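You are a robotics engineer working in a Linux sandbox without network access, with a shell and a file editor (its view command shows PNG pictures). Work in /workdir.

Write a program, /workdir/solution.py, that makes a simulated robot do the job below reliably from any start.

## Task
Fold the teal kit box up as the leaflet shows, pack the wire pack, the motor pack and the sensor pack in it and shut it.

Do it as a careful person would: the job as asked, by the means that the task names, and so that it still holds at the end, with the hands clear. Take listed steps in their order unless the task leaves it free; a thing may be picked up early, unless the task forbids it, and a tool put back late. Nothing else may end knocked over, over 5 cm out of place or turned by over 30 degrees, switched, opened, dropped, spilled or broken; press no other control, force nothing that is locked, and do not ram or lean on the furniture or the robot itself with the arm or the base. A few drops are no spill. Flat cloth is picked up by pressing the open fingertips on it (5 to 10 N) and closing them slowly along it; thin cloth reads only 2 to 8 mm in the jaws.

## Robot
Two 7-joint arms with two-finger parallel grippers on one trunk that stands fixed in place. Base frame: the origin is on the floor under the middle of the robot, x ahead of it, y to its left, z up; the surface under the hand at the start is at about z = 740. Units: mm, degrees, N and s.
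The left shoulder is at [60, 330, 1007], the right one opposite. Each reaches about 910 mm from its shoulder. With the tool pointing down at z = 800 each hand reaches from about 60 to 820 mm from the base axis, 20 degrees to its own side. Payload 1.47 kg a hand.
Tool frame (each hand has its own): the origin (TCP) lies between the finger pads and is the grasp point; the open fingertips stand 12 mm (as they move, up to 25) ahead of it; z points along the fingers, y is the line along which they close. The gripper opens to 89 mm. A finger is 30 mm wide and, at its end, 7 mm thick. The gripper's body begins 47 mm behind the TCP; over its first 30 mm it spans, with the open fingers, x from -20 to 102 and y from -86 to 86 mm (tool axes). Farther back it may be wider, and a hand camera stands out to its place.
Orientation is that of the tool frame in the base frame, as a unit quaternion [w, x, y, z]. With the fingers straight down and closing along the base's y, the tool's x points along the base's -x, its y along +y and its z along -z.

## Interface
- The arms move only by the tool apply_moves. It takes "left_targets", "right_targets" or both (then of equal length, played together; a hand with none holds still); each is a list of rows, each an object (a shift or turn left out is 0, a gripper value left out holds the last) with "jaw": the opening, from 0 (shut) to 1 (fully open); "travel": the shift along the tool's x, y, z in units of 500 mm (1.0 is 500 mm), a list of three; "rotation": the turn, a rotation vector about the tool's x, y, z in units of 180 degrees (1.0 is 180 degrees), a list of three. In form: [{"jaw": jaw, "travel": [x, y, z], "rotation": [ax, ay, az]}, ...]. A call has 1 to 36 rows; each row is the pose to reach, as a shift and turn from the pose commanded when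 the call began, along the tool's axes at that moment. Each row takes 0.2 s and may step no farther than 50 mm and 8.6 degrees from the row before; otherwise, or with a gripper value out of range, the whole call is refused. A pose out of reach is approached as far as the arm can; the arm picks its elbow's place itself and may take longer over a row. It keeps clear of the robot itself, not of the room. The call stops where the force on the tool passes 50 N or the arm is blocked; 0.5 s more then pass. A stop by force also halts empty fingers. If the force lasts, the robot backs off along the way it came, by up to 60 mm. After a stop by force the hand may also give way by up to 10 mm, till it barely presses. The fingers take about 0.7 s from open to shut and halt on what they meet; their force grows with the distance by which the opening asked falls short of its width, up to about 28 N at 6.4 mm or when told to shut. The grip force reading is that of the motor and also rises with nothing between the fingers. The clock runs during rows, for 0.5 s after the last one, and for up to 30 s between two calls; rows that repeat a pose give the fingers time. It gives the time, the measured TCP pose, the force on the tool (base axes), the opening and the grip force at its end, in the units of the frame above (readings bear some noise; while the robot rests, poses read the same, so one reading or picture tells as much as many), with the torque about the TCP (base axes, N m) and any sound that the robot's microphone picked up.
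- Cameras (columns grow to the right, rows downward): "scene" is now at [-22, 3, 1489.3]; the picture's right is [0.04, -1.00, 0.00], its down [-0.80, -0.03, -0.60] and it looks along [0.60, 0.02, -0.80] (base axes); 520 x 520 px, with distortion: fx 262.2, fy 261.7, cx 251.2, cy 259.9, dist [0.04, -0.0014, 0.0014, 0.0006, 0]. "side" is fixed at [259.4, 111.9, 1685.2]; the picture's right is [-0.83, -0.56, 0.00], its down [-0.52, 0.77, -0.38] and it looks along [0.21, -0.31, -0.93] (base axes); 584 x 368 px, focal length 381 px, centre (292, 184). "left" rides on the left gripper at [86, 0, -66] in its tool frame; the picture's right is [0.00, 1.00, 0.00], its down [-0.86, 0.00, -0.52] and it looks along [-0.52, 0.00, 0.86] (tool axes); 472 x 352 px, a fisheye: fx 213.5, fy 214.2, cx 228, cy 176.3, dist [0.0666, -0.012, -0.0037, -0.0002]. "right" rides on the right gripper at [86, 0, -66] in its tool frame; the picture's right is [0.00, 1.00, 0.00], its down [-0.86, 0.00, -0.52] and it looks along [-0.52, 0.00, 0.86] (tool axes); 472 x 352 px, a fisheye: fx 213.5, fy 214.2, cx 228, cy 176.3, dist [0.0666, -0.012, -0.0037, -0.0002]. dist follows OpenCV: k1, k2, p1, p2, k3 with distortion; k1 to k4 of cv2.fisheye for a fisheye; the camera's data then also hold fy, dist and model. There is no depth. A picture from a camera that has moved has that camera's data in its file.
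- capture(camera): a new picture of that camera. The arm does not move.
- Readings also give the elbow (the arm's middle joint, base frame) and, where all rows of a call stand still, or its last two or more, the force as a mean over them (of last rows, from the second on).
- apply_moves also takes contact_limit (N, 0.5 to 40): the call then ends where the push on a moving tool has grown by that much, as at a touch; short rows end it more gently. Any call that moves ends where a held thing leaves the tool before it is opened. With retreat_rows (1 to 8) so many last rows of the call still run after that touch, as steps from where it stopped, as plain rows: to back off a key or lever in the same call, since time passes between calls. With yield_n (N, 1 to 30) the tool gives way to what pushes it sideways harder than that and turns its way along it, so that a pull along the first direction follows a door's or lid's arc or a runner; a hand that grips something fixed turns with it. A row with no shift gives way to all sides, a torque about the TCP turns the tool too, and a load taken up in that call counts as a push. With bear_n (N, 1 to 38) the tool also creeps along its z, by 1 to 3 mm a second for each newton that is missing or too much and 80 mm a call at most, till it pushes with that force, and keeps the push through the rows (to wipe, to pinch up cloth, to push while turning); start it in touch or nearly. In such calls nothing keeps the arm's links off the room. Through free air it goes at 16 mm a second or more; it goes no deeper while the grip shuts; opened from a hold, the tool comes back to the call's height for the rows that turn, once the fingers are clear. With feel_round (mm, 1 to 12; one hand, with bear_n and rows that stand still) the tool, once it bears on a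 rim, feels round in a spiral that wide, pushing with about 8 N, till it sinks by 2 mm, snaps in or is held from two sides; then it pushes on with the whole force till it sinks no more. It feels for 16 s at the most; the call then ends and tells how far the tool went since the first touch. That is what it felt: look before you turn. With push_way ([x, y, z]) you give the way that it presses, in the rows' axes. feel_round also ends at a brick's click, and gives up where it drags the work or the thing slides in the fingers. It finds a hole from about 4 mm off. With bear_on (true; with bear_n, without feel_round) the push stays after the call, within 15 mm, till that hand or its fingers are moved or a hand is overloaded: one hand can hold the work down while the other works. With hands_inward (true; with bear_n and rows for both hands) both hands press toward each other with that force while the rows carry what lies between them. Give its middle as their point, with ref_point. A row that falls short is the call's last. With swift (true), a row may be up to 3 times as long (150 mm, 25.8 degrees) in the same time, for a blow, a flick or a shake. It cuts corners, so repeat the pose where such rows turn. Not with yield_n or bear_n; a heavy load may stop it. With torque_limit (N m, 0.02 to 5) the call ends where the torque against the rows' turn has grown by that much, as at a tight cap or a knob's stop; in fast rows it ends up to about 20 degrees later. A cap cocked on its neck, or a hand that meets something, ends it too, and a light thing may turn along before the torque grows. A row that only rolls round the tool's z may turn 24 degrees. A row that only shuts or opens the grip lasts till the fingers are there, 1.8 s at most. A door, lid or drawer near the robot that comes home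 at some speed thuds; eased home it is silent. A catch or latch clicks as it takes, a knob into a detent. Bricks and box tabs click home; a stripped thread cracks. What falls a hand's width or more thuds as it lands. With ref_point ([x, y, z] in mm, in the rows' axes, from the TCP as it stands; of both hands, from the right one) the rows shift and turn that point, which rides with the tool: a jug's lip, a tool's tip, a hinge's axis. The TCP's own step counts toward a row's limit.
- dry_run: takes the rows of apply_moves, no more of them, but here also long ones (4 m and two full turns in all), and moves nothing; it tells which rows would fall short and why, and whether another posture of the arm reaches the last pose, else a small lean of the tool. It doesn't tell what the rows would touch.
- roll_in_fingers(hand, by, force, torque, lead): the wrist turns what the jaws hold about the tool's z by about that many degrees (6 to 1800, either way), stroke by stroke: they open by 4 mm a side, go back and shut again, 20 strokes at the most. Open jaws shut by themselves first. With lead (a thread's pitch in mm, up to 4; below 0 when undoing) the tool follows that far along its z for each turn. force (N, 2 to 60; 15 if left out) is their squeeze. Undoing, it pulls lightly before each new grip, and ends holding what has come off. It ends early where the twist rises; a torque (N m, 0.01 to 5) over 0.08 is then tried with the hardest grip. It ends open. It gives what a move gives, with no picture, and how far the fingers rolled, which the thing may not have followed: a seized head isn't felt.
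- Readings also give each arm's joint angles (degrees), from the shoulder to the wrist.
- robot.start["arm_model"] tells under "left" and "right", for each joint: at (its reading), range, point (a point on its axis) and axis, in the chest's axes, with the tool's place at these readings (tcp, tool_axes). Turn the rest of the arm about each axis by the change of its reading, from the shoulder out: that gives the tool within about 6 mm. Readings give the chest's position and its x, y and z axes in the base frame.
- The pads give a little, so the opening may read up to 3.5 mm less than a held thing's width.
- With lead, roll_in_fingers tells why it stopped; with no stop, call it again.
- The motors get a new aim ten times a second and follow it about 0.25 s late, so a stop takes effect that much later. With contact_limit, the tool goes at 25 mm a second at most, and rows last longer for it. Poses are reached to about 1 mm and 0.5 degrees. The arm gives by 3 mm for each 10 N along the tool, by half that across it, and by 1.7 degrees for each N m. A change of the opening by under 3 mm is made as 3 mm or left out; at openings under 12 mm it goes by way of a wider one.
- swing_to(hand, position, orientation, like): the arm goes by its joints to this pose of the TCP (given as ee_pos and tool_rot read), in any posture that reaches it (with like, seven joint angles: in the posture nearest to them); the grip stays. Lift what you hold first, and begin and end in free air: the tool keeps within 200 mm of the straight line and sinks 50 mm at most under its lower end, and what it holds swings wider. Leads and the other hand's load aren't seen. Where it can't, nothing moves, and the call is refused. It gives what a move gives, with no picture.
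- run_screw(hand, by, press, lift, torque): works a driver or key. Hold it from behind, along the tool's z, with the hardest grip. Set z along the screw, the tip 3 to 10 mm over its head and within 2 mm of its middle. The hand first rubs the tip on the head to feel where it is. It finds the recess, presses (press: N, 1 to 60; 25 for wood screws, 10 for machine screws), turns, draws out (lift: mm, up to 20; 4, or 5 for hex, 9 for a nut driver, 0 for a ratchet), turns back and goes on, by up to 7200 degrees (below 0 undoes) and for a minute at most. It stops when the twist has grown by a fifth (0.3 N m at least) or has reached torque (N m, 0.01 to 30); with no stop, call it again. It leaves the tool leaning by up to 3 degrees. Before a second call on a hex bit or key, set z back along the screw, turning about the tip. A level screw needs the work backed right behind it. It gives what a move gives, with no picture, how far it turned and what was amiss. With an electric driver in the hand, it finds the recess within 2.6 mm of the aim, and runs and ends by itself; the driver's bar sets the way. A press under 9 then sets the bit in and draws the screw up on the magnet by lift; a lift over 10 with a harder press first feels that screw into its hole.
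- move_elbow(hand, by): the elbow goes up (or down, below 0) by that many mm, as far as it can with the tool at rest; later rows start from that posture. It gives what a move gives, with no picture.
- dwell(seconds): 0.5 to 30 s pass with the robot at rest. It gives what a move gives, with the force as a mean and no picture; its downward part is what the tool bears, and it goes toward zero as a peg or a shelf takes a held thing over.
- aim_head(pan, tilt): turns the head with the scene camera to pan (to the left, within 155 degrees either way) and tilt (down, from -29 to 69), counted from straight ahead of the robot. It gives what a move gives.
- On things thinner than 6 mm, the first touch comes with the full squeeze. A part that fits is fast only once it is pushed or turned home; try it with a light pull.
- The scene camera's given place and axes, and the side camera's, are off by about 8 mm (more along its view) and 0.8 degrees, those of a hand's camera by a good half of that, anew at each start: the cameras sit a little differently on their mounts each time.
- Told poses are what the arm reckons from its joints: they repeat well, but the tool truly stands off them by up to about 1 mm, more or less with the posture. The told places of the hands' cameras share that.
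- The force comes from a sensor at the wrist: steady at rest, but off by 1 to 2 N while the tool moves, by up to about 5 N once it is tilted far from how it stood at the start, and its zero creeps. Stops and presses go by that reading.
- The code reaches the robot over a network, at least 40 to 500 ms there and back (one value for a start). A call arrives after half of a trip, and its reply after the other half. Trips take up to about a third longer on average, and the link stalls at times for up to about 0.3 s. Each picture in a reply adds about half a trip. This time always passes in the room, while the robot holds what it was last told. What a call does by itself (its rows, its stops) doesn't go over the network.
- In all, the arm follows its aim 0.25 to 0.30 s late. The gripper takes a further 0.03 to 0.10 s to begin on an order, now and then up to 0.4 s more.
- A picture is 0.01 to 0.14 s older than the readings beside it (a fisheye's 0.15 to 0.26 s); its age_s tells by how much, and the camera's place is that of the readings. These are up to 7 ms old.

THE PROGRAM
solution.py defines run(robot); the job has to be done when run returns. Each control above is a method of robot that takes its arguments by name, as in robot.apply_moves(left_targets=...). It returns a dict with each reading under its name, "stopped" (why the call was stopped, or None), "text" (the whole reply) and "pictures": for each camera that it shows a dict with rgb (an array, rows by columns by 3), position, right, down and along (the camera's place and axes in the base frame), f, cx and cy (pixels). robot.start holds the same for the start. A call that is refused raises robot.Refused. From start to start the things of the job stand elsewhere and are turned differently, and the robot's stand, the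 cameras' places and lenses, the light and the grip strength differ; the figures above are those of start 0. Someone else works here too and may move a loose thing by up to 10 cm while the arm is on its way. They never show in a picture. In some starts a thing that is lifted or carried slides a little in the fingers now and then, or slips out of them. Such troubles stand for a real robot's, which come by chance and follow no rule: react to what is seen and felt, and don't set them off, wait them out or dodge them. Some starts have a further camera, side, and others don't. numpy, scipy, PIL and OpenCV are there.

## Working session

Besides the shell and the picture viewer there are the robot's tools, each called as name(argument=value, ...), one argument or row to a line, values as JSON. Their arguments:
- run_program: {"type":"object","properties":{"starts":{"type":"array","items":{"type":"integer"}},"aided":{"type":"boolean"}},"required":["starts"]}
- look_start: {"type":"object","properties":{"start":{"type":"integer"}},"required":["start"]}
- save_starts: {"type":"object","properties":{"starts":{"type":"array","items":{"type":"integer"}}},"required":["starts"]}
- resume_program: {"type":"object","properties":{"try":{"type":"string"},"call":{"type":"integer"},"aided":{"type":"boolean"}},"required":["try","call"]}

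Start 0 reads:
time: 0.0
left_ee_pos: [448.5, 114.2, 1006.5]
left_tool_rot: [0.0, 0.0, 1.0, 0.0]
left_wrist_force: [0.0, 0.0, 0.0]
left_torque: [0.0, 0.0, 0.0]
left_opening: 88.8
left_gripper_force: 0.0
left_joint angles: [31.9, -6.1, -2.7, 117.1, -0.3, 69.0, -150.7]
left_elbow: [79.1, 321.1, 1303.9]
right_ee_pos: [391.8, -246.6, 1077.4]
right_tool_rot: [0.0, 0.0, 1.0, 0.0]
right_wrist_force: [0.0, 0.0, 0.0]
right_torque: [0.0, 0.0, 0.0]
right_opening: 88.8
right_gripper_force: 0.0
right_joint angles: [75.5, -40.7, -42.2, 122.5, -26.0, 90.0, -139.0]
right_elbow: [53.9, -495.0, 1254.0]
chest position: [0.1, 0.2, 1006.9]
chest axes: [[1.0, 0.0004, 0.0], [-0.0004, 1.0, 0.0], [0.0, 0.0, 1.0]]
head pan, tilt: [2.2, 53.4]
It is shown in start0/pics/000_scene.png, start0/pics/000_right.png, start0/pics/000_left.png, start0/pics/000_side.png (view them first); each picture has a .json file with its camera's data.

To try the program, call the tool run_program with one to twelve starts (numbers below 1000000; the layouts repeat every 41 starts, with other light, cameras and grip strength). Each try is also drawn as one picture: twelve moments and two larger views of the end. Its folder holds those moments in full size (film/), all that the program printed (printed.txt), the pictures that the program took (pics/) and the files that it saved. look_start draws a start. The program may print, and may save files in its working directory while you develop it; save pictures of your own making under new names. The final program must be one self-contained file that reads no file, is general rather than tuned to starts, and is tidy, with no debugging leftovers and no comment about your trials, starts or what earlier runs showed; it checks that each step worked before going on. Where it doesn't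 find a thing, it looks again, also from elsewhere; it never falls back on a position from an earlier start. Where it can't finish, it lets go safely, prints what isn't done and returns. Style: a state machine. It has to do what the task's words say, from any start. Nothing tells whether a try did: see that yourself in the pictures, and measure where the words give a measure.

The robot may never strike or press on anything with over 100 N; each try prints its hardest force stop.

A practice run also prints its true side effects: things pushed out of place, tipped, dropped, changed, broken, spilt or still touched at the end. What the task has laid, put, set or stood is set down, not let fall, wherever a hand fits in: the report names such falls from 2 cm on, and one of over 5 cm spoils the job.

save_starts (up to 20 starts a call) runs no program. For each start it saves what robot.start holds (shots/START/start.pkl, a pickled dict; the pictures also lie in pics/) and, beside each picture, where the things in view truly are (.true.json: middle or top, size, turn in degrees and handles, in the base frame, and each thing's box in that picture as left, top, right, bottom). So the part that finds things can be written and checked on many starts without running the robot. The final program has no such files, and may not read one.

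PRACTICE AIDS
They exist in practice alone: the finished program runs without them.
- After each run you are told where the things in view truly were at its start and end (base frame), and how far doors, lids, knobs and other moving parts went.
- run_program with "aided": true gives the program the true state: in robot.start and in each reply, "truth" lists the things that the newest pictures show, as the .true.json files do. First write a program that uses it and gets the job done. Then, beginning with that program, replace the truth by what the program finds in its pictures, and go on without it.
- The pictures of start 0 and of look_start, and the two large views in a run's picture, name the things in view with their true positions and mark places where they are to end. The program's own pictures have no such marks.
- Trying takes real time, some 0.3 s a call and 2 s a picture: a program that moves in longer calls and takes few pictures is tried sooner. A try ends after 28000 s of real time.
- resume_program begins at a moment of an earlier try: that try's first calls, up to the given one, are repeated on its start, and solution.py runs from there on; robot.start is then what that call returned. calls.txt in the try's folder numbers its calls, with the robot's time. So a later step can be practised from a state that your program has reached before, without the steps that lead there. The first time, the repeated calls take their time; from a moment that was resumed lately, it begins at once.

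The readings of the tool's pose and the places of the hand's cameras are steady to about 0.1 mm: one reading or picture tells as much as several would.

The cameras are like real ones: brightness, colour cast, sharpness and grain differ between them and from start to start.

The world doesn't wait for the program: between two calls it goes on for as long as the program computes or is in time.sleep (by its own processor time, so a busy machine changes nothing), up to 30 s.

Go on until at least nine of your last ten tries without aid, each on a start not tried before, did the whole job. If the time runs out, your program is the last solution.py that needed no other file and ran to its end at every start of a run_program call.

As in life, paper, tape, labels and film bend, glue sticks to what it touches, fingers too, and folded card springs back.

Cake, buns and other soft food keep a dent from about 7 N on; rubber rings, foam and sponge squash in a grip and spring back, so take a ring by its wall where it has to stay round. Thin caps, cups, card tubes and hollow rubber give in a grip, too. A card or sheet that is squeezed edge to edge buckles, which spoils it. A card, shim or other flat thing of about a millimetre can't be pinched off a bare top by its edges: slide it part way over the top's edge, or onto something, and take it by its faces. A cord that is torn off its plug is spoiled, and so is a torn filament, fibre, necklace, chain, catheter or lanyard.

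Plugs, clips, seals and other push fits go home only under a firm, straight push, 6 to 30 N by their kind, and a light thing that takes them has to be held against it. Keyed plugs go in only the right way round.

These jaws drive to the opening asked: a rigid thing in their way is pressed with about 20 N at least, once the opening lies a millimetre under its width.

```bash
cd /workdir; ls -laR . | head -50; nproc; free -g; python3 -c "import numpy, scipy, cv2, PIL; print(numpy.__version__, scipy.__version__, cv2.__version__, PIL.__version__)"; python3 --version
```

```text
.:
total 16
drwxr-xr-x  4 agent agent 4096 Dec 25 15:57 .
drwxr-xr-x 22 root  root  4096 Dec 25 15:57 ..
drwxr-xr-x  2 agent agent 4096 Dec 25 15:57 pics
drwxr-xr-x  3 agent agent 4096 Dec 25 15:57 start0

./pics:
total 8
drwxr-xr-x 2 agent agent 4096 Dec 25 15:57 .
drwxr-xr-x 4 agent agent 4096 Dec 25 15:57 ..

./start0:
total 12
drwxr-xr-x 3 agent agent 4096 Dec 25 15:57 .
drwxr-xr-x 4 agent agent 4096 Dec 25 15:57 ..
drwxr-xr-x 2 agent agent 4096 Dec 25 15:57 pics

./start0/pics:
total 1188
drwxr-xr-x 2 agent agent   4096 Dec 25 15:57 .
drwxr-xr-x 3 agent agent   4096 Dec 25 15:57 ..
-rw-r--r-- 1 agent agent    269 Jan  1  1970 000_left.json
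-rw-r--r-- 1 agent agent 237912 Jan  1  1970 000_left.png
-rw-r--r-- 1 agent agent    272 Jan  1  1970 000_right.json
-rw-r--r-- 1 agent agent 231900 Jan  1  1970 000_right.png
-rw-r--r-- 1 agent agent    269 Jan  1  1970 000_scene.json
-rw-r--r-- 1 agent agent 395382 Jan  1  1970 000_scene.png
-rw-r--r-- 1 agent agent    195 Jan  1  1970 000_side.json
-rw-r--r-- 1 agent agent 318647 Jan  1  1970 000_side.png
2
               total        used        free      shared  buff/cache   available
Mem:               3           0           3           0           0           3
Swap:              0           0           0
2.3.5 1.16.1 4.12.0 12.3.0
Python 3.13.15
```

View /workdir/start0/pics/000_scene.png

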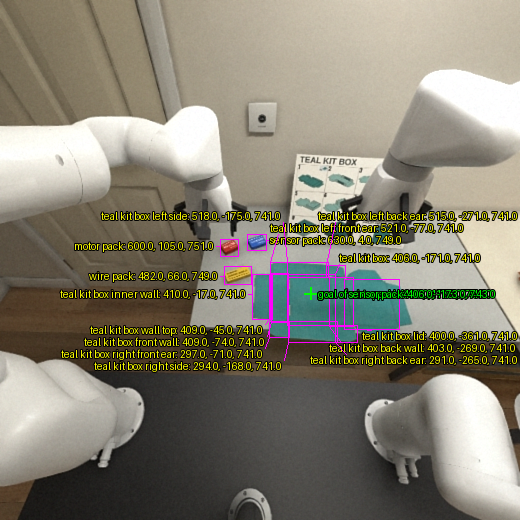

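View /workdir/start0/pics/000_right.png

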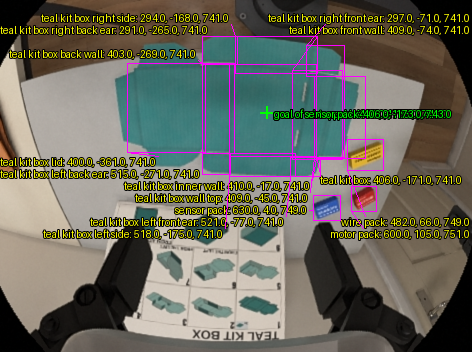

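View /workdir/start0/pics/000_left.png

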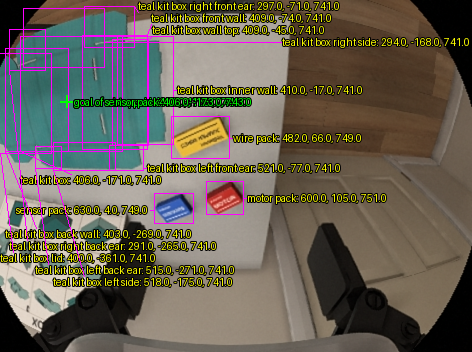

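View /workdir/start0/pics/000_side.png

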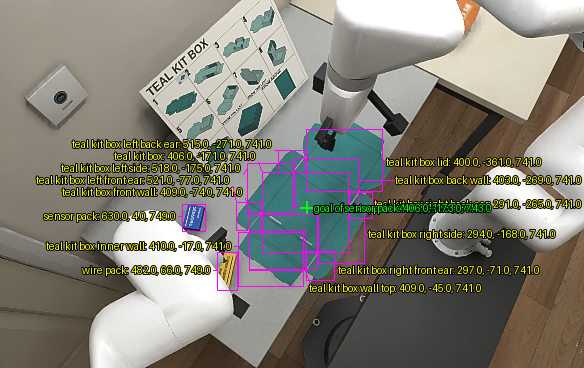

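save_starts(
  starts=[0,1,2,3,4,5,6,7,8,9,10,11,12,13,14,15,16,17,18,19],
)

```text
shots/0: start.pkl, pics/000_scene.true.json, pics/000_right.true.json, pics/000_left.true.json, pics/000_side.true.json
shots/1: start.pkl, pics/000_scene.true.json, pics/000_right.true.json, pics/000_left.true.json, pics/000_side.true.json
shots/2: start.pkl, pics/000_scene.true.json, pics/000_right.true.json, pics/000_left.true.json, pics/000_side.true.json
shots/3: start.pkl, pics/000_scene.true.json, pics/000_right.true.json, pics/000_left.true.json, pics/000_side.true.json
shots/4: start.pkl, pics/000_scene.true.json, pics/000_right.true.json, pics/000_left.true.json, pics/000_side.true.json
shots/5: start.pkl, pics/000_scene.true.json, pics/000_right.true.json, pics/000_left.true.json, pics/000_side.true.json
shots/6: start.pkl, pics/000_scene.true.json, pics/000_right.true.json, pics/000_left.true.json, pics/000_side.true.json
shots/7: start.pkl, pics/000_scene.true.json, pics/000_right.true.json, pics/000_left.true.json, pics/000_side.true.json
shots/8: start.pkl, pics/000_scene.true.json, pics/000_right.true.json, pics/000_left.true.json, pics/000_side.true.json
shots/9: start.pkl, pics/000_scene.true.json, pics/000_right.true.json, pics/000_left.true.json, pics/000_side.true.json
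shots/10: start.pkl, pics/000_scene.true.json, pics/000_right.true.json, pics/000_left.true.json, pics/000_side.true.json
shots/11: start.pkl, pics/000_scene.true.json, pics/000_right.true.json, pics/000_left.true.json, pics/000_side.true.json
shots/12: start.pkl, pics/000_scene.true.json, pics/000_right.true.json, pics/000_left.true.json, pics/000_side.true.json
shots/13: start.pkl, pics/000_scene.true.json, pics/000_right.true.json, pics/000_left.true.json, pics/000_side.true.json
shots/14: start.pkl, pics/000_scene.true.json, pics/000_right.true.json, pics/000_left.true.json, pics/000_side.true.json
shots/15: start.pkl, pics/000_scene.true.json, pics/000_right.true.json, pics/000_left.true.json, pics/000_side.true.json
shots/16: start.pkl, pics/000_scene.true.json, pics/000_right.true.json, pics/000_left.true.json, pics/000_side.true.json
shots/17: start.pkl, pics/000_scene.true.json, pics/000_right.true.json, pics/000_left.true.json, pics/000_side.true.json
shots/18: start.pkl, pics/000_scene.true.json, pics/000_right.true.json, pics/000_left.true.json, pics/000_side.true.json
shots/19: start.pkl, pics/000_scene.true.json, pics/000_right.true.json, pics/000_left.true.json, pics/000_side.true.json
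```

```bash
cd /workdir; cat start0/pics/*.json; ls -R shots | head -40
```

```text
{"position": [361.5, 113.2, 1072.3], "right": [-0.001, 1.0, 0.0005], "down": [0.8562, 0.0006, 0.5167], "along": [0.5167, 0.0011, -0.8562], "f": 213.5, "cx": 228.0, "cy": 176.3, "fy": 214.2, "dist": [0.0666, -0.012, -0.0037, -0.0002], "model": "fisheye", "age_s": 0.211}{"position": [305.3, -246.7, 1142.4], "right": [-0.0007, 1.0, -0.0003], "down": [0.8565, 0.0007, 0.5162], "along": [0.5162, 0.0002, -0.8565], "f": 213.5, "cx": 228.0, "cy": 176.3, "fy": 214.2, "dist": [0.0666, -0.012, -0.0037, -0.0002], "model": "fisheye", "age_s": 0.177}{"position": [-22.0, 3.0, 1489.3], "right": [0.0385, -0.9993, 0.0], "down": [-0.802, -0.0309, -0.5966], "along": [0.5961, 0.0229, -0.8026], "f": 262.2, "cx": 251.2, "cy": 259.9, "fy": 261.7, "dist": [0.04, -0.0014, 0.0014, 0.0006, 0], "model": "radial", "age_s": 0.018}{"position": [259.4, 111.9, 1685.2], "right": [-0.8296, -0.5583, 0.0], "down": [-0.5173, 0.7687, -0.3762], "along": [0.21, -0.3121, -0.9266], "f": 380.7, "cx": 292.0, "cy": 184.0, "age_s": 0.064}shots:
0
1
10
11
12
13
14
15
16
17
18
19
2
3
4
5
6
7
8
9

shots/0:
pics
start.pkl

shots/0/pics:
000_left.json
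000_left.png
000_left.true.json
000_right.json
000_right.png
000_right.true.json
000_scene.json
000_scene.png
000_scene.true.json
000_side.json
000_side.png
000_side.true.json
```

```bash
cd /workdir; cat shots/0/pics/000_scene.true.json; echo; python3 -c "
import pickle
d=pickle.load(open('shots/0/start.pkl','rb'))
for k,v in d.items():
    if k=='pictures':
        for c,p in v.items(): print(c,{a:(b if a!='rgb' else b.shape) for a,b in p.items()})
    else: print(k,':',v)
"
```

```text
{"time_s": 0.0, "things": [{"name": "teal kit box", "centre": [406.0, -171.0, 741.0], "size": [173.0, 143.0, 3.0], "yaw": 178.0, "tilt": 0, "foot_top_z": [740.0, 743.0], "box": [287, 274, 335, 325]}, {"name": "wire pack", "centre": [482.0, 66.0, 749.0], "size": [84.0, 36.0, 18.0], "yaw": -66.0, "tilt": 0, "foot_top_z": [740.0, 758.0], "box": [224, 266, 251, 284]}, {"name": "teal kit box inside", "top": [406.0, -173.0, 743.0], "size": [146.0, 106.0], "yaw": 178.0}, {"name": "motor pack", "centre": [600.0, 105.0, 751.0], "size": [56.0, 40.0, 22.0], "yaw": 123.0, "tilt": 0, "foot_top_z": [740.0, 762.0], "box": [220, 239, 238, 256]}, {"name": "sensor pack", "centre": [630.0, 4.0, 749.0], "size": [62.0, 42.0, 18.0], "yaw": 116.0, "tilt": 0, "foot_top_z": [740.0, 758.0], "box": [247, 234, 266, 250]}, {"name": "teal kit box inner wall", "centre": [410.0, -17.0, 741.0], "handles": [[411.0, 0.0, 741.0]], "moves": "turns", "axis": [1.0, -0.03, 0.0], "pivot": [410.0, -42.0, 741.0], "now": -0.0, "shut_open": [90.0, 0.0], "box": [252, 274, 270, 319]}, {"name": "teal kit box wall top", "centre": [409.0, -45.0, 741.0], "moves": "turns", "axis": [1.0, -0.03, 0.0], "pivot": [409.0, -49.0, 741.0], "now": -0.0, "shut_open": [90.0, 0.0], "box": [269, 274, 272, 319]}, {"name": "teal kit box front wall", "centre":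 [409.0, -74.0, 741.0], "moves": "turns", "axis": [1.0, -0.03, 0.0], "pivot": [408.0, -100.0, 741.0], "now": -0.0, "shut_open": [90.0, 0.0], "box": [271, 273, 288, 322]}, {"name": "teal kit box left front ear", "centre": [521.0, -77.0, 741.0], "handles": [[511.0, -54.0, 741.0]], "moves": "turns", "axis": [1.0, -0.03, 0.0], "pivot": [520.0, -107.0, 741.0], "now": -0.0, "shut_open": [90.0, 0.0], "box": [270, 262, 287, 274]}, {"name": "teal kit box back wall", "centre": [403.0, -269.0, 741.0], "moves": "turns", "axis": [-1.0, 0.03, 0.0], "pivot": [404.0, -243.0, 741.0], "now": -0.0, "shut_open": [90.0, 0.0], "box": [329, 277, 353, 326]}, {"name": "teal kit box right back ear", "centre": [291.0, -265.0, 741.0], "handles": [[295.0, -287.0, 741.0]], "moves": "turns", "axis": [-1.0, 0.03, 0.0], "pivot": [291.0, -236.0, 741.0], "now": 0.0, "shut_open": [90.0, 0.0], "box": [335, 325, 357, 342]}, {"name": "teal kit box lid", "centre": [400.0, -361.0, 741.0], "moves": "turns", "axis": [-1.0, 0.03, 0.0], "pivot": [402.0, -294.0, 741.0], "now": -0.0, "shut_open": [90.0, 0.0], "box": [344, 279, 399, 329]}, {"name": "teal kit box right front ear", "centre": [297.0, -71.0, 741.0], "handles": [[302.0, -48.0, 741.0]], "moves": "turns", "axis": [1.0, -0.03, 0.0], "pivot": [295.0, -100.0, 741.0], "now": -0.0, "shut_open": [90.0, 0.0], "box": [269, 321, 289, 337]}, {"name": "teal kit box right side", "centre": [294.0, -168.0, 741.0], "moves": "turns", "axis": [0.03, 1.0, 0.0], "pivot": [319.0, -169.0, 741.0], "now": -0.0, "shut_open": [90.0, 0.0], "box": [288, 321, 337, 342]}, {"name": "teal kit box left back ear", "centre": [515.0, -271.0, 741.0], "handles": [[504.0, -293.0, 741.0]], "moves": "turns", "axis": [-1.0, 0.03, 0.0], "pivot": [517.0, -243.0, 741.0], "now": 0.0, "shut_open": [90.0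, 0.0], "box": [326, 265, 345, 277]}, {"name": "teal kit box left side", "centre": [518.0, -175.0, 741.0], "moves": "turns", "axis": [-0.03, -1.0, 0.0], "pivot": [492.0, -174.0, 741.0], "now": -0.0, "shut_open": [90.0, 0.0], "box": [287, 262, 328, 277]}]}
stopped : None
text : time: 0.0
left_ee_pos: [448.5, 114.2, 1006.5]
left_tool_rot: [0.0, 0.0, 1.0, 0.0]
left_wrist_force: [0.0, 0.0, 0.0]
left_torque: [0.0, 0.0, 0.0]
left_opening: 88.8
left_gripper_force: 0.0
left_joint angles: [31.9, -6.1, -2.7, 117.1, -0.3, 69.0, -150.7]
left_elbow: [79.1, 321.1, 1303.9]
right_ee_pos: [391.8, -246.6, 1077.4]
right_tool_rot: [0.0, 0.0, 1.0, 0.0]
right_wrist_force: [0.0, 0.0, 0.0]
right_torque: [0.0, 0.0, 0.0]
right_opening: 88.8
right_gripper_force: 0.0
right_joint angles: [75.5, -40.7, -42.2, 122.5, -26.0, 90.0, -139.0]
right_elbow: [53.9, -495.0, 1254.0]
chest position: [0.1, 0.2, 1006.9]
chest axes: [[1.0, 0.0004, 0.0], [-0.0004, 1.0, 0.0], [0.0, 0.0, 1.0]]
head pan, tilt: [2.2, 53.4]
time : 0.0
left_ee_pos : [448.5, 114.2, 1006.5]
left_tool_rot : [0.0, 0.0, 1.0, 0.0]
left_wrist_force : [0.0, 0.0, 0.0]
left_torque : [0.0, 0.0, 0.0]
left_opening : 88.8
left_gripper_force : 0.0
left_joint angles : [31.9, -6.1, -2.7, 117.1, -0.3, 69.0, -150.7]
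left_elbow : [79.1, 321.1, 1303.9]
right_ee_pos : [391.8, -246.6, 1077.4]
right_tool_rot : [0.0, 0.0, 1.0, 0.0]
right_wrist_force : [0.0, 0.0, 0.0]
right_torque : [0.0, 0.0, 0.0]
right_opening : 88.8
right_gripper_force : 0.0
right_joint angles : [75.5, -40.7, -42.2, 122.5, -26.0, 90.0, -139.0]
right_elbow : [53.9, -495.0, 1254.0]
chest position : [0.1, 0.2, 1006.9]
chest axes : [[1.0, 0.0004, 0.0], [-0.0004, 1.0, 0.0], [0.0, 0.0, 1.0]]
head pan, tilt : [2.2, 53.4]
scene {'position': array([ -22. ,    3. , 1489.3]), 'right': array([ 0.0385, -0.9993,  0.    ]), 'down': array([-0.802 , -0.0309, -0.5966]), 'along': array([ 0.5961,  0.0229, -0.8026]), 'f': 262.2, 'cx': 251.2, 'cy': 259.9, 'fy': 261.7, 'dist': array([ 0.04  , -0.0014,  0.0014,  0.0006,  0.    ]), 'model': 'radial', 'age_s': 0.018, 'rgb': (520, 520, 3)}
right {'position': array([ 305.3, -246.7, 1142.4]), 'right': array([-7.e-04,  1.e+00, -3.e-04]), 'down': array([8.565e-01, 7.000e-04, 5.162e-01]), 'along': array([ 5.162e-01,  2.000e-04, -8.565e-01]), 'f': 213.5, 'cx': 228.0, 'cy': 176.3, 'fy': 214.2, 'dist': array([ 0.0666, -0.012 , -0.0037, -0.0002]), 'model': 'fisheye', 'age_s': 0.177, 'rgb': (352, 472, 3)}
left {'position': array([ 361.5,  113.2, 1072.3]), 'right': array([-1.e-03,  1.e+00,  5.e-04]), 'down': array([8.562e-01, 6.000e-04, 5.167e-01]), 'along': array([ 0.5167,  0.0011, -0.8562]), 'f': 213.5, 'cx': 228.0, 'cy': 176.3, 'fy': 214.2, 'dist': array([ 0.0666, -0.012 , -0.0037, -0.0002]), 'model': 'fisheye', 'age_s': 0.211, 'rgb': (352, 472, 3)}
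side {'position': array([ 259.4,  111.9, 1685.2]), 'right': array([-0.8296, -0.5583,  0.    ]), 'down': array([-0.5173,  0.7687, -0.3762]), 'along': array([ 0.21  , -0.3121, -0.9266]), 'f': 380.7, 'cx': 292.0, 'cy': 184.0, 'age_s': 0.064, 'rgb': (368, 584, 3)}
arm_model : {'left': {'at': [31.87, -6.12, -2.67, 117.15, -0.33, 68.97, -150.67], 'range': [[-175.0, 175.0], [-116.0, 118.0], [-175.0, 175.0], [-3.0, 181.0], [-175.0, 175.0], [-95.0, 178.0], [-175.0, 175.0]], 'point': [[60.0, 330.0, 0.0], [60.0, 330.0, 0.0], [33.5, 346.5, 291.3], [79.1, 321.0, 296.9], [382.2, 151.2, 246.3], [382.2, 151.2, 246.3], [448.5, 114.0, 149.3]], 'axis': [[0.0, 0.0, -1.0], [0.528, 0.8492, 0.0], [0.0905, -0.0563, -0.9943], [0.4881, 0.8728, -0.005], [-0.8138, 0.4571, 0.3589], [0.4899, 0.8718, 0.0005], [-0.0002, -0.0004, 1.0]], 'slides': [False, False, False, False, False, False, False], 'tcp': [448.5, 114.1, -0.5], 'tool_axes': [[-1.0, 0.0001, -0.0002], [0.0001, 1.0, 0.0004], [0.0002, 0.0004, -1.0]]}, 'right': {'at': [75.51, -40.73, -42.2, 122.5, -25.99, 90.04, -138.99], 'range': [[-175.0, 175.0], [-116.0, 118.0], [-175.0, 175.0], [-3.0, 181.0], [-175.0, 175.0], [-95.0, 178.0], [-175.0, 175.0]], 'point': [[60.0, -330.0, 0.0], [60.0, -330.0, 0.0], [12.2, -515.1, 222.0], [53.7, -495.4, 247.4], [334.4, -296.3, 317.2], [334.4, -296.3, 317.2], [391.7, -246.5, 220.2]], 'axis': [[0.0, 0.0, 1.0], [-0.9682, 0.2501, 0.0], [-0.1632, -0.6317, 0.7578], [-0.5899, 0.6782, 0.4383], [0.7546, 0.6561, 0.0004], [-0.6561, 0.7546, 0.0002], [-0.0004, -0.0001, -1.0]], 'slides': [False, False, False, False, False, False, False], 'tcp': [391.7, -246.5, 70.4], 'tool_axes': [[-1.0, 0.0001, 0.0004], [0.0001, 1.0, -0.0001], [-0.0004, -0.0001, -1.0]]}}
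```

```bash
cd /workdir; mkdir -p v; python3 -c "
from PIL import Image
a=Image.open('shots/0/pics/000_side.png').resize((584*2,368*2),Image.LANCZOS); a.save('v/a.png')
a=Image.open('shots/0/pics/000_right.png').resize((472*3,352*3),Image.LANCZOS); a.save('v/b.png')
"
```

```text
(no output)
```

View /workdir/v/a.png

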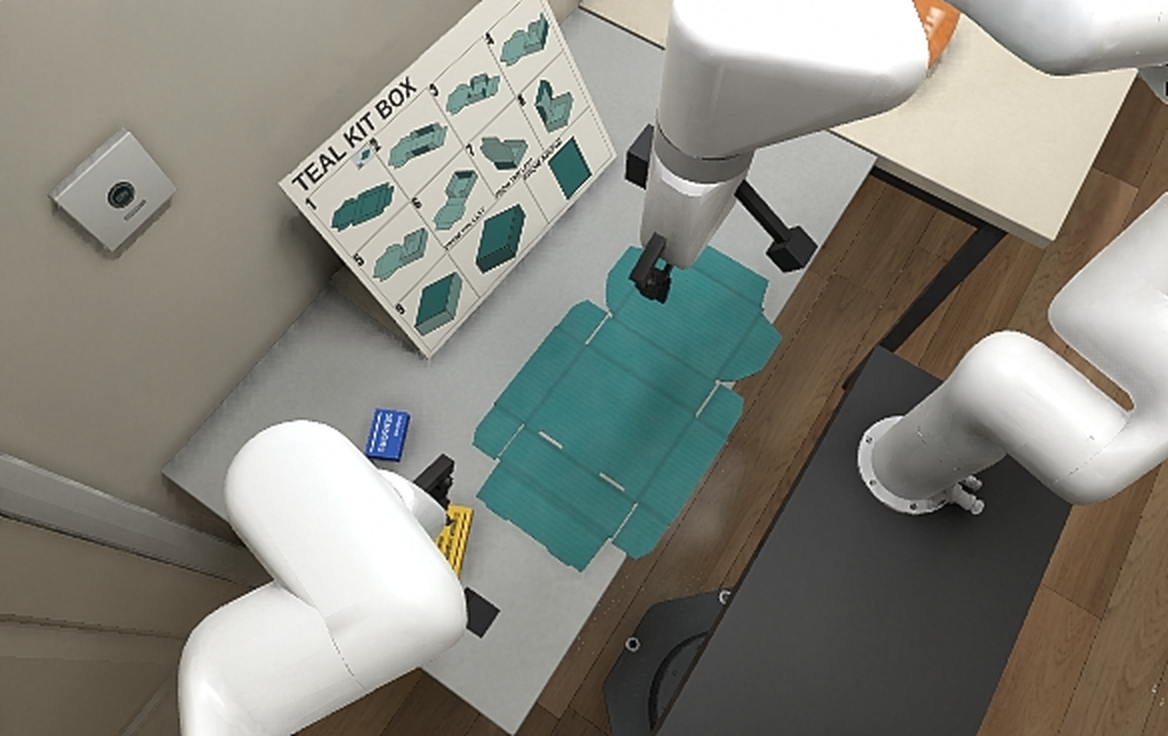

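View /workdir/v/b.png

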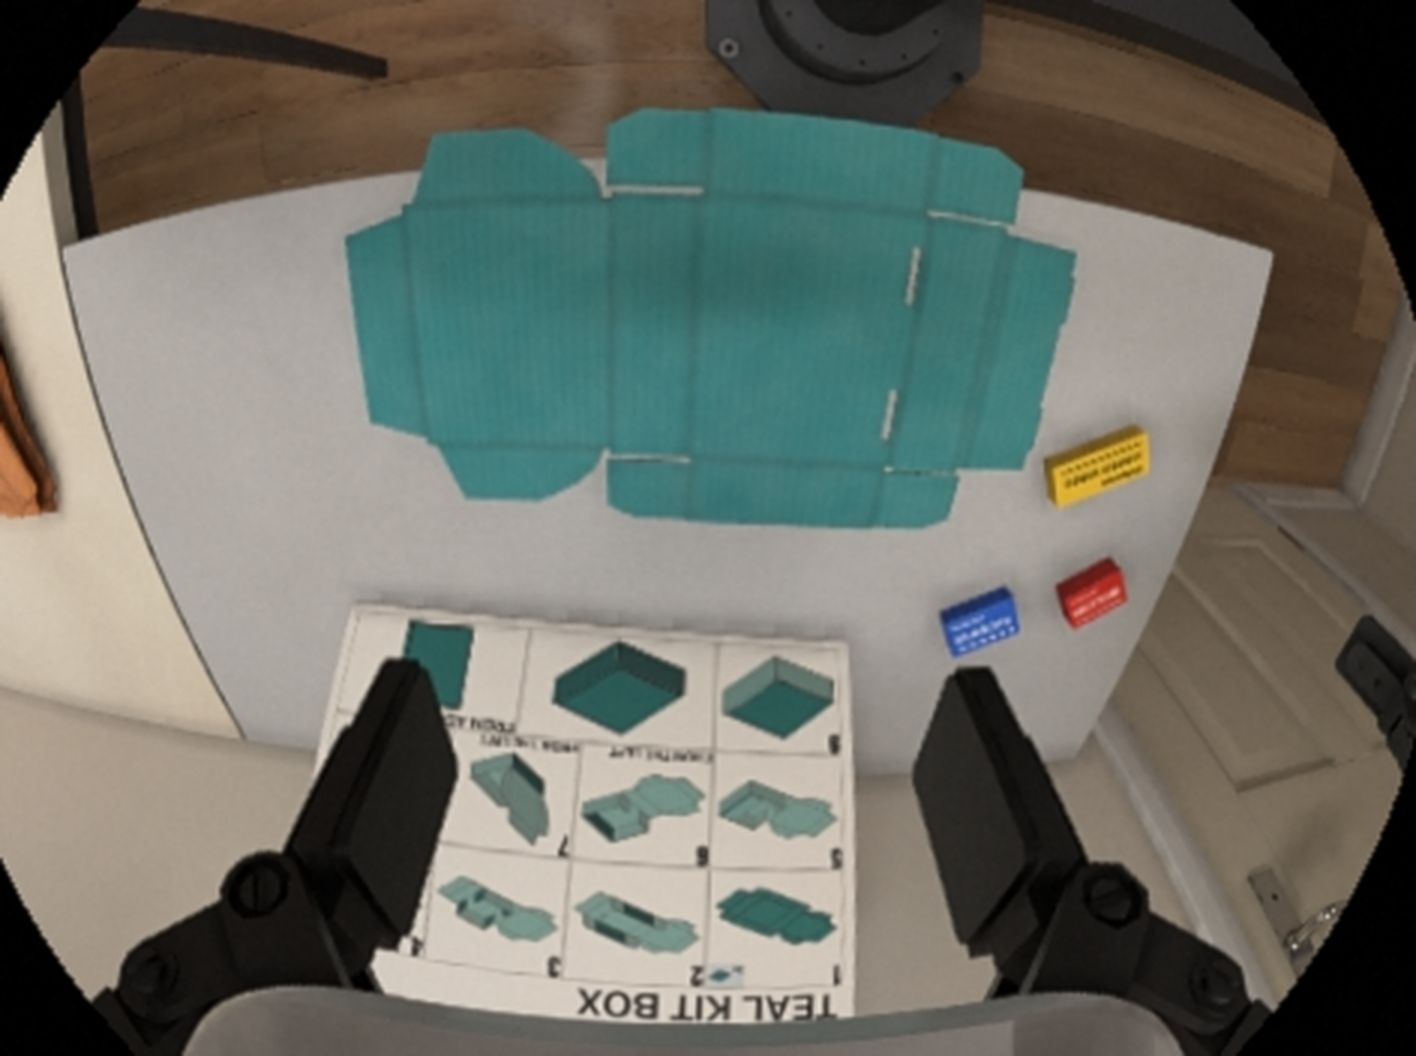

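```bash
cd /workdir; cat > summ.py <<'E'
import json,glob,sys,os,pickle
for s in sorted(map(int,os.listdir('shots'))):
    th={}
    for f in glob.glob(f'shots/{s}/pics/*.true.json'):
        for t in json.load(open(f))['things']: th[t['name']]=t
    d=pickle.load(open(f'shots/{s}/start.pkl','rb'))
    b=th['teal kit box']
    print(s,'box',b['centre'],b['size'],b['yaw'],'in',th.get('teal kit box inside',{}).get('size'),'cams',list(d['pictures']))
    print('    ',[(k[:4],th[k]['centre'],th[k]['size'],th[k]['yaw']) for k in ('wire pack','motor pack','sensor pack') if k in th])
    print('    other',[k for k in th if not k.startswith('teal') and 'pack' not in k], d['left_ee_pos'],d['right_ee_pos'],d['chest position'],d['head pan, tilt'])
E
python3 summ.py
```

```text
0 box [406.0, -171.0, 741.0] [173.0, 143.0, 3.0] 178.0 in [146.0, 106.0] cams ['scene', 'right', 'left', 'side']
     [('wire', [482.0, 66.0, 749.0], [84.0, 36.0, 18.0], -66.0), ('moto', [600.0, 105.0, 751.0], [56.0, 40.0, 22.0], 123.0), ('sens', [630.0, 4.0, 749.0], [62.0, 42.0, 18.0], 116.0)]
    other [] [448.5, 114.2, 1006.5] [391.8, -246.6, 1077.4] [0.1, 0.2, 1006.9] [2.2, 53.4]
1 box [639.0, -108.0, 741.0] [173.0, 143.0, 3.0] -166.0 in [146.0, 106.0] cams ['scene', 'right', 'left', 'side']
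     [('wire', [368.0, 58.0, 749.0], [84.0, 36.0, 18.0], 1.0), ('moto', [432.0, -7.0, 751.0], [56.0, 40.0, 22.0], 42.0), ('sens', [522.0, 158.0, 749.0], [62.0, 42.0, 18.0], 118.0)]
    other ['ceiling light key', 'door lever'] [418.4, 197.8, 1061.3] [434.4, -159.9, 1051.3] [0.1, 0.1, 1007.1] [-2.2, 54.1]
2 box [331.0, -97.0, 741.0] [173.0, 143.0, 3.0] -163.0 in [146.0, 106.0] cams ['scene', 'right', 'left', 'side']
     [('wire', [266.0, 158.0, 749.0], [84.0, 36.0, 18.0], 21.0), ('moto', [573.0, 42.0, 751.0], [56.0, 40.0, 22.0], 166.0), ('sens', [413.0, 171.0, 749.0], [62.0, 42.0, 18.0], 136.0)]
    other ['box leaflet'] [387.9, 252.3, 1058.5] [436.9, -153.4, 1029.7] [0.0, -0.2, 1007.0] [11.4, 54.8]
3 box [396.0, -147.0, 741.0] [173.0, 143.0, 3.0] 175.0 in [146.0, 106.0] cams ['scene', 'right', 'left', 'side']
     [('wire', [585.0, 49.0, 749.0], [84.0, 36.0, 18.0], 62.0), ('moto', [433.0, 109.0, 751.0], [56.0, 40.0, 22.0], -7.0), ('sens', [288.0, 76.0, 749.0], [62.0, 42.0, 18.0], -8.0)]
    other ['ceiling light key', 'door lever'] [542.0, 196.2, 987.6] [369.6, -129.7, 1073.8] [-0.1, -0.0, 1007.0] [-1.4, 58.5]
4 box [429.0, -30.0, 741.0] [173.0, 143.0, 3.0] -174.0 in [146.0, 106.0] cams ['scene', 'right', 'left', 'side']
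     [('wire', [366.0, 233.0, 749.0], [84.0, 36.0, 18.0], 128.0), ('moto', [526.0, 251.0, 751.0], [56.0, 40.0, 22.0], -37.0), ('sens', [625.0, 259.0, 749.0], [62.0, 42.0, 18.0], 125.0)]
    other ['box leaflet'] [490.8, 399.0, 994.2] [453.7, -91.2, 1002.7] [-0.0, -0.1, 1006.9] [11.7, 55.3]
5 box [353.0, -122.0, 741.0] [173.0, 143.0, 3.0] 174.0 in [146.0, 106.0] cams ['scene', 'right', 'left', 'side']
     [('wire', [293.0, 202.0, 749.0], [84.0, 36.0, 18.0], 108.0), ('moto', [378.0, 193.0, 751.0], [56.0, 40.0, 22.0], -3.0), ('sens', [572.0, 168.0, 749.0], [62.0, 42.0, 18.0], 153.0)]
    other ['ceiling light key', 'box leaflet'] [557.3, 228.2, 990.0] [430.1, -170.8, 1031.8] [0.1, 0.1, 1007.1] [13.6, 58.1]
6 box [336.0, -186.0, 741.0] [173.0, 143.0, 3.0] 174.0 in [146.0, 106.0] cams ['scene', 'right', 'left', 'side']
     [('wire', [406.0, 74.0, 749.0], [84.0, 36.0, 18.0], -122.0), ('moto', [256.0, 96.0, 751.0], [56.0, 40.0, 22.0], -28.0), ('sens', [545.0, 98.0, 749.0], [62.0, 42.0, 18.0], -27.0)]
    other ['box leaflet', 'ceiling light key'] [452.7, 95.9, 985.0] [538.9, -349.7, 1015.6] [0.1, 0.1, 1007.1] [-9.2, 61.1]
7 box [366.0, -111.0, 741.0] [173.0, 143.0, 3.0] 166.0 in [146.0, 106.0] cams ['scene', 'right', 'left', 'side']
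     [('wire', [467.0, 187.0, 749.0], [84.0, 36.0, 18.0], 131.0), ('moto', [567.0, 102.0, 751.0], [56.0, 40.0, 22.0], 170.0), ('sens', [415.0, 94.0, 749.0], [62.0, 42.0, 18.0], -172.0)]
    other ['box leaflet'] [405.9, 222.4, 1081.9] [439.6, -143.6, 989.8] [0.0, -0.1, 1006.9] [-4.4, 55.1]
8 box [383.0, -97.0, 741.0] [173.0, 143.0, 3.0] 167.0 in [146.0, 106.0] cams ['scene', 'right', 'left', 'side']
     [('wire', [312.0, 227.0, 749.0], [84.0, 36.0, 18.0], 164.0), ('moto', [527.0, 200.0, 751.0], [56.0, 40.0, 22.0], 52.0), ('sens', [414.0, 186.0, 749.0], [62.0, 42.0, 18.0], 23.0)]
    other ['box leaflet', 'ceiling light key'] [385.1, 257.2, 1082.1] [460.1, -46.5, 1022.0] [0.1, 0.0, 1007.0] [2.9, 50.4]
9 box [404.0, -177.0, 741.0] [173.0, 143.0, 3.0] 178.0 in [146.0, 106.0] cams ['scene', 'right', 'left', 'side']
     [('wire', [427.0, 98.0, 749.0], [84.0, 36.0, 18.0], -90.0), ('moto', [547.0, 46.0, 751.0], [56.0, 40.0, 22.0], -15.0), ('sens', [503.0, 175.0, 749.0], [62.0, 42.0, 18.0], -49.0)]
    other [] [441.7, 225.8, 1045.8] [458.4, -208.0, 988.6] [0.0, -0.1, 1007.0] [-7.1, 53.9]
10 box [416.0, -11.0, 741.0] [173.0, 143.0, 3.0] -174.0 in [146.0, 106.0] cams ['scene', 'right', 'left', 'side']
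     [('wire', [406.0, 269.0, 749.0], [84.0, 36.0, 18.0], 139.0), ('moto', [560.0, 279.0, 751.0], [56.0, 40.0, 22.0], 2.0), ('sens', [572.0, 167.0, 749.0], [62.0, 42.0, 18.0], -170.0)]
    other [] [465.3, 431.6, 1059.6] [456.3, -73.9, 975.9] [-0.2, 0.2, 1006.9] [9.9, 56.3]
11 box [380.0, -181.0, 741.0] [173.0, 143.0, 3.0] -179.0 in [146.0, 106.0] cams ['scene', 'right', 'left', 'side']
     [('wire', [353.0, 98.0, 749.0], [84.0, 36.0, 18.0], -83.0), ('moto', [432.0, 79.0, 751.0], [56.0, 40.0, 22.0], 48.0), ('sens', [587.0, 146.0, 749.0], [62.0, 42.0, 18.0], -26.0)]
    other ['box leaflet', 'ceiling light key'] [439.2, 145.3, 1014.6] [426.4, -181.6, 1060.8] [-0.1, 0.1, 1007.0] [-6.5, 53.3]
12 box [394.0, -109.0, 741.0] [173.0, 143.0, 3.0] 150.0 in [146.0, 106.0] cams ['scene', 'right', 'left', 'side']
     [('wire', [464.0, 150.0, 749.0], [84.0, 36.0, 18.0], 43.0), ('moto', [353.0, 148.0, 751.0], [56.0, 40.0, 22.0], 156.0), ('sens', [630.0, 76.0, 749.0], [62.0, 42.0, 18.0], 94.0)]
    other ['door lever', 'ceiling light key', 'box leaflet'] [572.6, 310.0, 1013.7] [425.6, -181.6, 1079.7] [0.1, -0.0, 1006.7] [-10.4, 53.2]
13 box [350.0, -269.0, 741.0] [173.0, 143.0, 3.0] 174.0 in [146.0, 106.0] cams ['scene', 'right', 'left', 'side']
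     [('wire', [269.0, -21.0, 749.0], [84.0, 36.0, 18.0], 84.0), ('moto', [563.0, 5.0, 751.0], [56.0, 40.0, 22.0], -145.0), ('sens', [379.0, 66.0, 749.0], [62.0, 42.0, 18.0], 74.0)]
    other ['box leaflet'] [448.9, 113.7, 1003.8] [430.5, -315.0, 1013.9] [-0.0, 0.0, 1007.0] [-15.6, 59.7]
14 box [476.0, -121.0, 741.0] [173.0, 143.0, 3.0] 158.0 in [146.0, 106.0] cams ['scene', 'right', 'left', 'side']
     [('wire', [676.0, 63.0, 749.0], [84.0, 36.0, 18.0], 92.0), ('moto', [550.0, 111.0, 751.0], [56.0, 40.0, 22.0], 179.0), ('sens', [407.0, 85.0, 749.0], [62.0, 42.0, 18.0], 157.0)]
    other ['box leaflet'] [460.5, 207.4, 1052.5] [493.7, -235.0, 993.6] [0.2, -0.1, 1006.9] [-0.6, 52.4]
15 box [426.0, -102.0, 741.0] [173.0, 143.0, 3.0] 174.0 in [146.0, 106.0] cams ['scene', 'right', 'left', 'side']
     [('wire', [318.0, 229.0, 749.0], [84.0, 36.0, 18.0], 10.0), ('moto', [409.0, 150.0, 751.0], [56.0, 40.0, 22.0], -50.0), ('sens', [683.0, 148.0, 749.0], [62.0, 42.0, 18.0], 134.0)]
    other ['box leaflet'] [425.0, 183.1, 1080.5] [537.8, -228.1, 979.3] [-0.1, 0.0, 1007.0] [0.3, 56.6]
16 box [344.0, -105.0, 741.0] [173.0, 143.0, 3.0] -157.0 in [146.0, 106.0] cams ['scene', 'right', 'left', 'side']
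     [('wire', [380.0, 196.0, 749.0], [84.0, 36.0, 18.0], 171.0), ('moto', [292.0, 154.0, 751.0], [56.0, 40.0, 22.0], 106.0), ('sens', [556.0, 69.0, 749.0], [62.0, 42.0, 18.0], 85.0)]
    other ['ceiling light key'] [443.9, 217.1, 983.6] [379.8, -96.5, 1079.4] [-0.1, 0.0, 1007.1] [4.1, 63.9]
17 box [409.0, -102.0, 741.0] [173.0, 143.0, 3.0] 151.0 in [146.0, 106.0] cams ['scene', 'right', 'left', 'side']
     [('wire', [430.0, 190.0, 749.0], [84.0, 36.0, 18.0], 92.0), ('moto', [569.0, 97.0, 751.0], [56.0, 40.0, 22.0], 22.0), ('sens', [581.0, 178.0, 749.0], [62.0, 42.0, 18.0], 65.0)]
    other ['box leaflet'] [467.8, 279.0, 995.4] [432.6, -164.0, 1016.9] [-0.1, -0.2, 1006.9] [9.2, 59.1]
18 box [406.0, -130.0, 741.0] [173.0, 143.0, 3.0] 163.0 in [146.0, 106.0] cams ['scene', 'right', 'left', 'side']
     [('wire', [555.0, 229.0, 749.0], [84.0, 36.0, 18.0], 140.0), ('moto', [439.0, 119.0, 751.0], [56.0, 40.0, 22.0], 158.0), ('sens', [578.0, 129.0, 749.0], [62.0, 42.0, 18.0], -179.0)]
    other ['box leaflet'] [425.0, 183.3, 1026.7] [428.3, -175.0, 1021.5] [-0.0, 0.2, 1007.1] [-2.0, 57.5]
19 box [378.0, -149.0, 741.0] [173.0, 143.0, 3.0] -178.0 in [146.0, 106.0] cams ['scene', 'right', 'left', 'side']
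     [('wire', [371.0, 103.0, 749.0], [84.0, 36.0, 18.0], -121.0), ('moto', [258.0, 87.0, 751.0], [56.0, 40.0, 22.0], -88.0), ('sens', [516.0, 93.0, 749.0], [62.0, 42.0, 18.0], -121.0)]
    other ['box leaflet'] [447.9, 240.1, 1055.2] [421.1, -192.2, 1029.2] [0.0, -0.1, 1006.9] [-0.4, 60.5]
```

```bash
cd /workdir; python3 -c "
from PIL import Image
W=Image.new('RGB',(5*400,4*300))
for s in range(20):
    a=Image.open(f'shots/{s}/pics/000_scene.png').crop((110,130,510,430))
    W.paste(a,((s%5)*400,(s//5)*300))
W.save('v/a.png')
"
```

```text
(no output)
```

View /workdir/v/a.png

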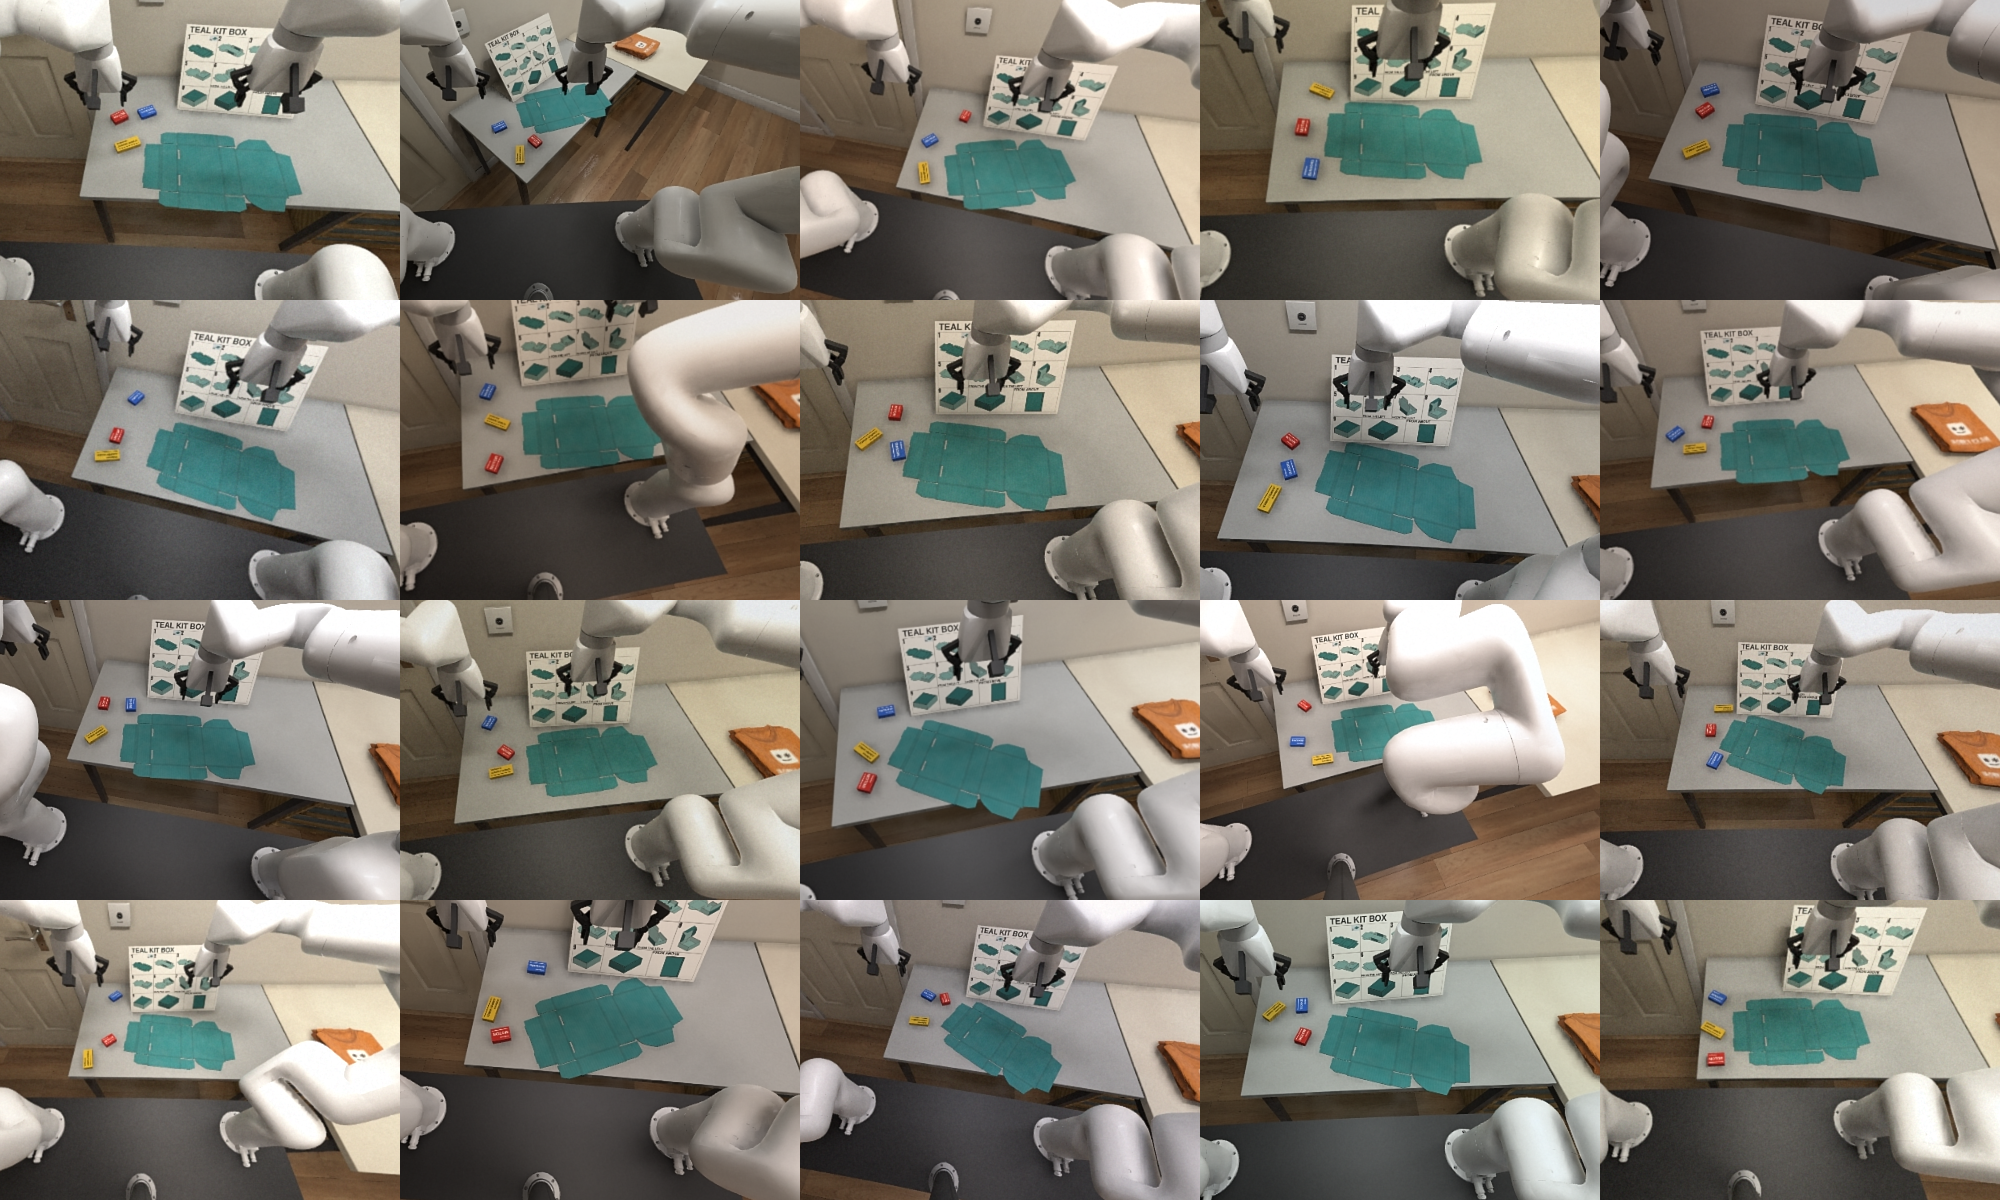

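save_starts(
  starts=[20,21,22,23,24,25,26,27,28,29,30,31,32,33,34,35,36,37,38,39],
)

```text
shots/20: start.pkl, pics/000_scene.true.json, pics/000_right.true.json, pics/000_left.true.json, pics/000_side.true.json
shots/21: start.pkl, pics/000_scene.true.json, pics/000_right.true.json, pics/000_left.true.json, pics/000_side.true.json
shots/22: start.pkl, pics/000_scene.true.json, pics/000_right.true.json, pics/000_left.true.json, pics/000_side.true.json
shots/23: start.pkl, pics/000_scene.true.json, pics/000_right.true.json, pics/000_left.true.json, pics/000_side.true.json
shots/24: start.pkl, pics/000_scene.true.json, pics/000_right.true.json, pics/000_left.true.json, pics/000_side.true.json
shots/25: start.pkl, pics/000_scene.true.json, pics/000_right.true.json, pics/000_left.true.json, pics/000_side.true.json
shots/26: start.pkl, pics/000_scene.true.json, pics/000_right.true.json, pics/000_left.true.json, pics/000_side.true.json
shots/27: start.pkl, pics/000_scene.true.json, pics/000_right.true.json, pics/000_left.true.json, pics/000_side.true.json
shots/28: start.pkl, pics/000_scene.true.json, pics/000_right.true.json, pics/000_left.true.json, pics/000_side.true.json
shots/29: start.pkl, pics/000_scene.true.json, pics/000_right.true.json, pics/000_left.true.json, pics/000_side.true.json
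shots/30: start.pkl, pics/000_scene.true.json, pics/000_right.true.json, pics/000_left.true.json, pics/000_side.true.json
shots/31: start.pkl, pics/000_scene.true.json, pics/000_right.true.json, pics/000_left.true.json, pics/000_side.true.json
shots/32: start.pkl, pics/000_scene.true.json, pics/000_right.true.json, pics/000_left.true.json, pics/000_side.true.json
shots/33: start.pkl, pics/000_scene.true.json, pics/000_right.true.json, pics/000_left.true.json, pics/000_side.true.json
shots/34: start.pkl, pics/000_scene.true.json, pics/000_right.true.json, pics/000_left.true.json, pics/000_side.true.json
shots/35: start.pkl, pics/000_scene.true.json, pics/000_right.true.json, pics/000_left.true.json, pics/000_side.true.json
shots/36: start.pkl, pics/000_scene.true.json, pics/000_right.true.json, pics/000_left.true.json, pics/000_side.true.json
shots/37: start.pkl, pics/000_scene.true.json, pics/000_right.true.json, pics/000_left.true.json, pics/000_side.true.json
shots/38: start.pkl, pics/000_scene.true.json, pics/000_right.true.json, pics/000_left.true.json, pics/000_side.true.json
shots/39: start.pkl, pics/000_scene.true.json, pics/000_right.true.json, pics/000_left.true.json, pics/000_side.true.json
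```

save_starts(
  starts=[40],
)

```text
shots/40: start.pkl, pics/000_scene.true.json, pics/000_right.true.json, pics/000_left.true.json, pics/000_side.true.json
```

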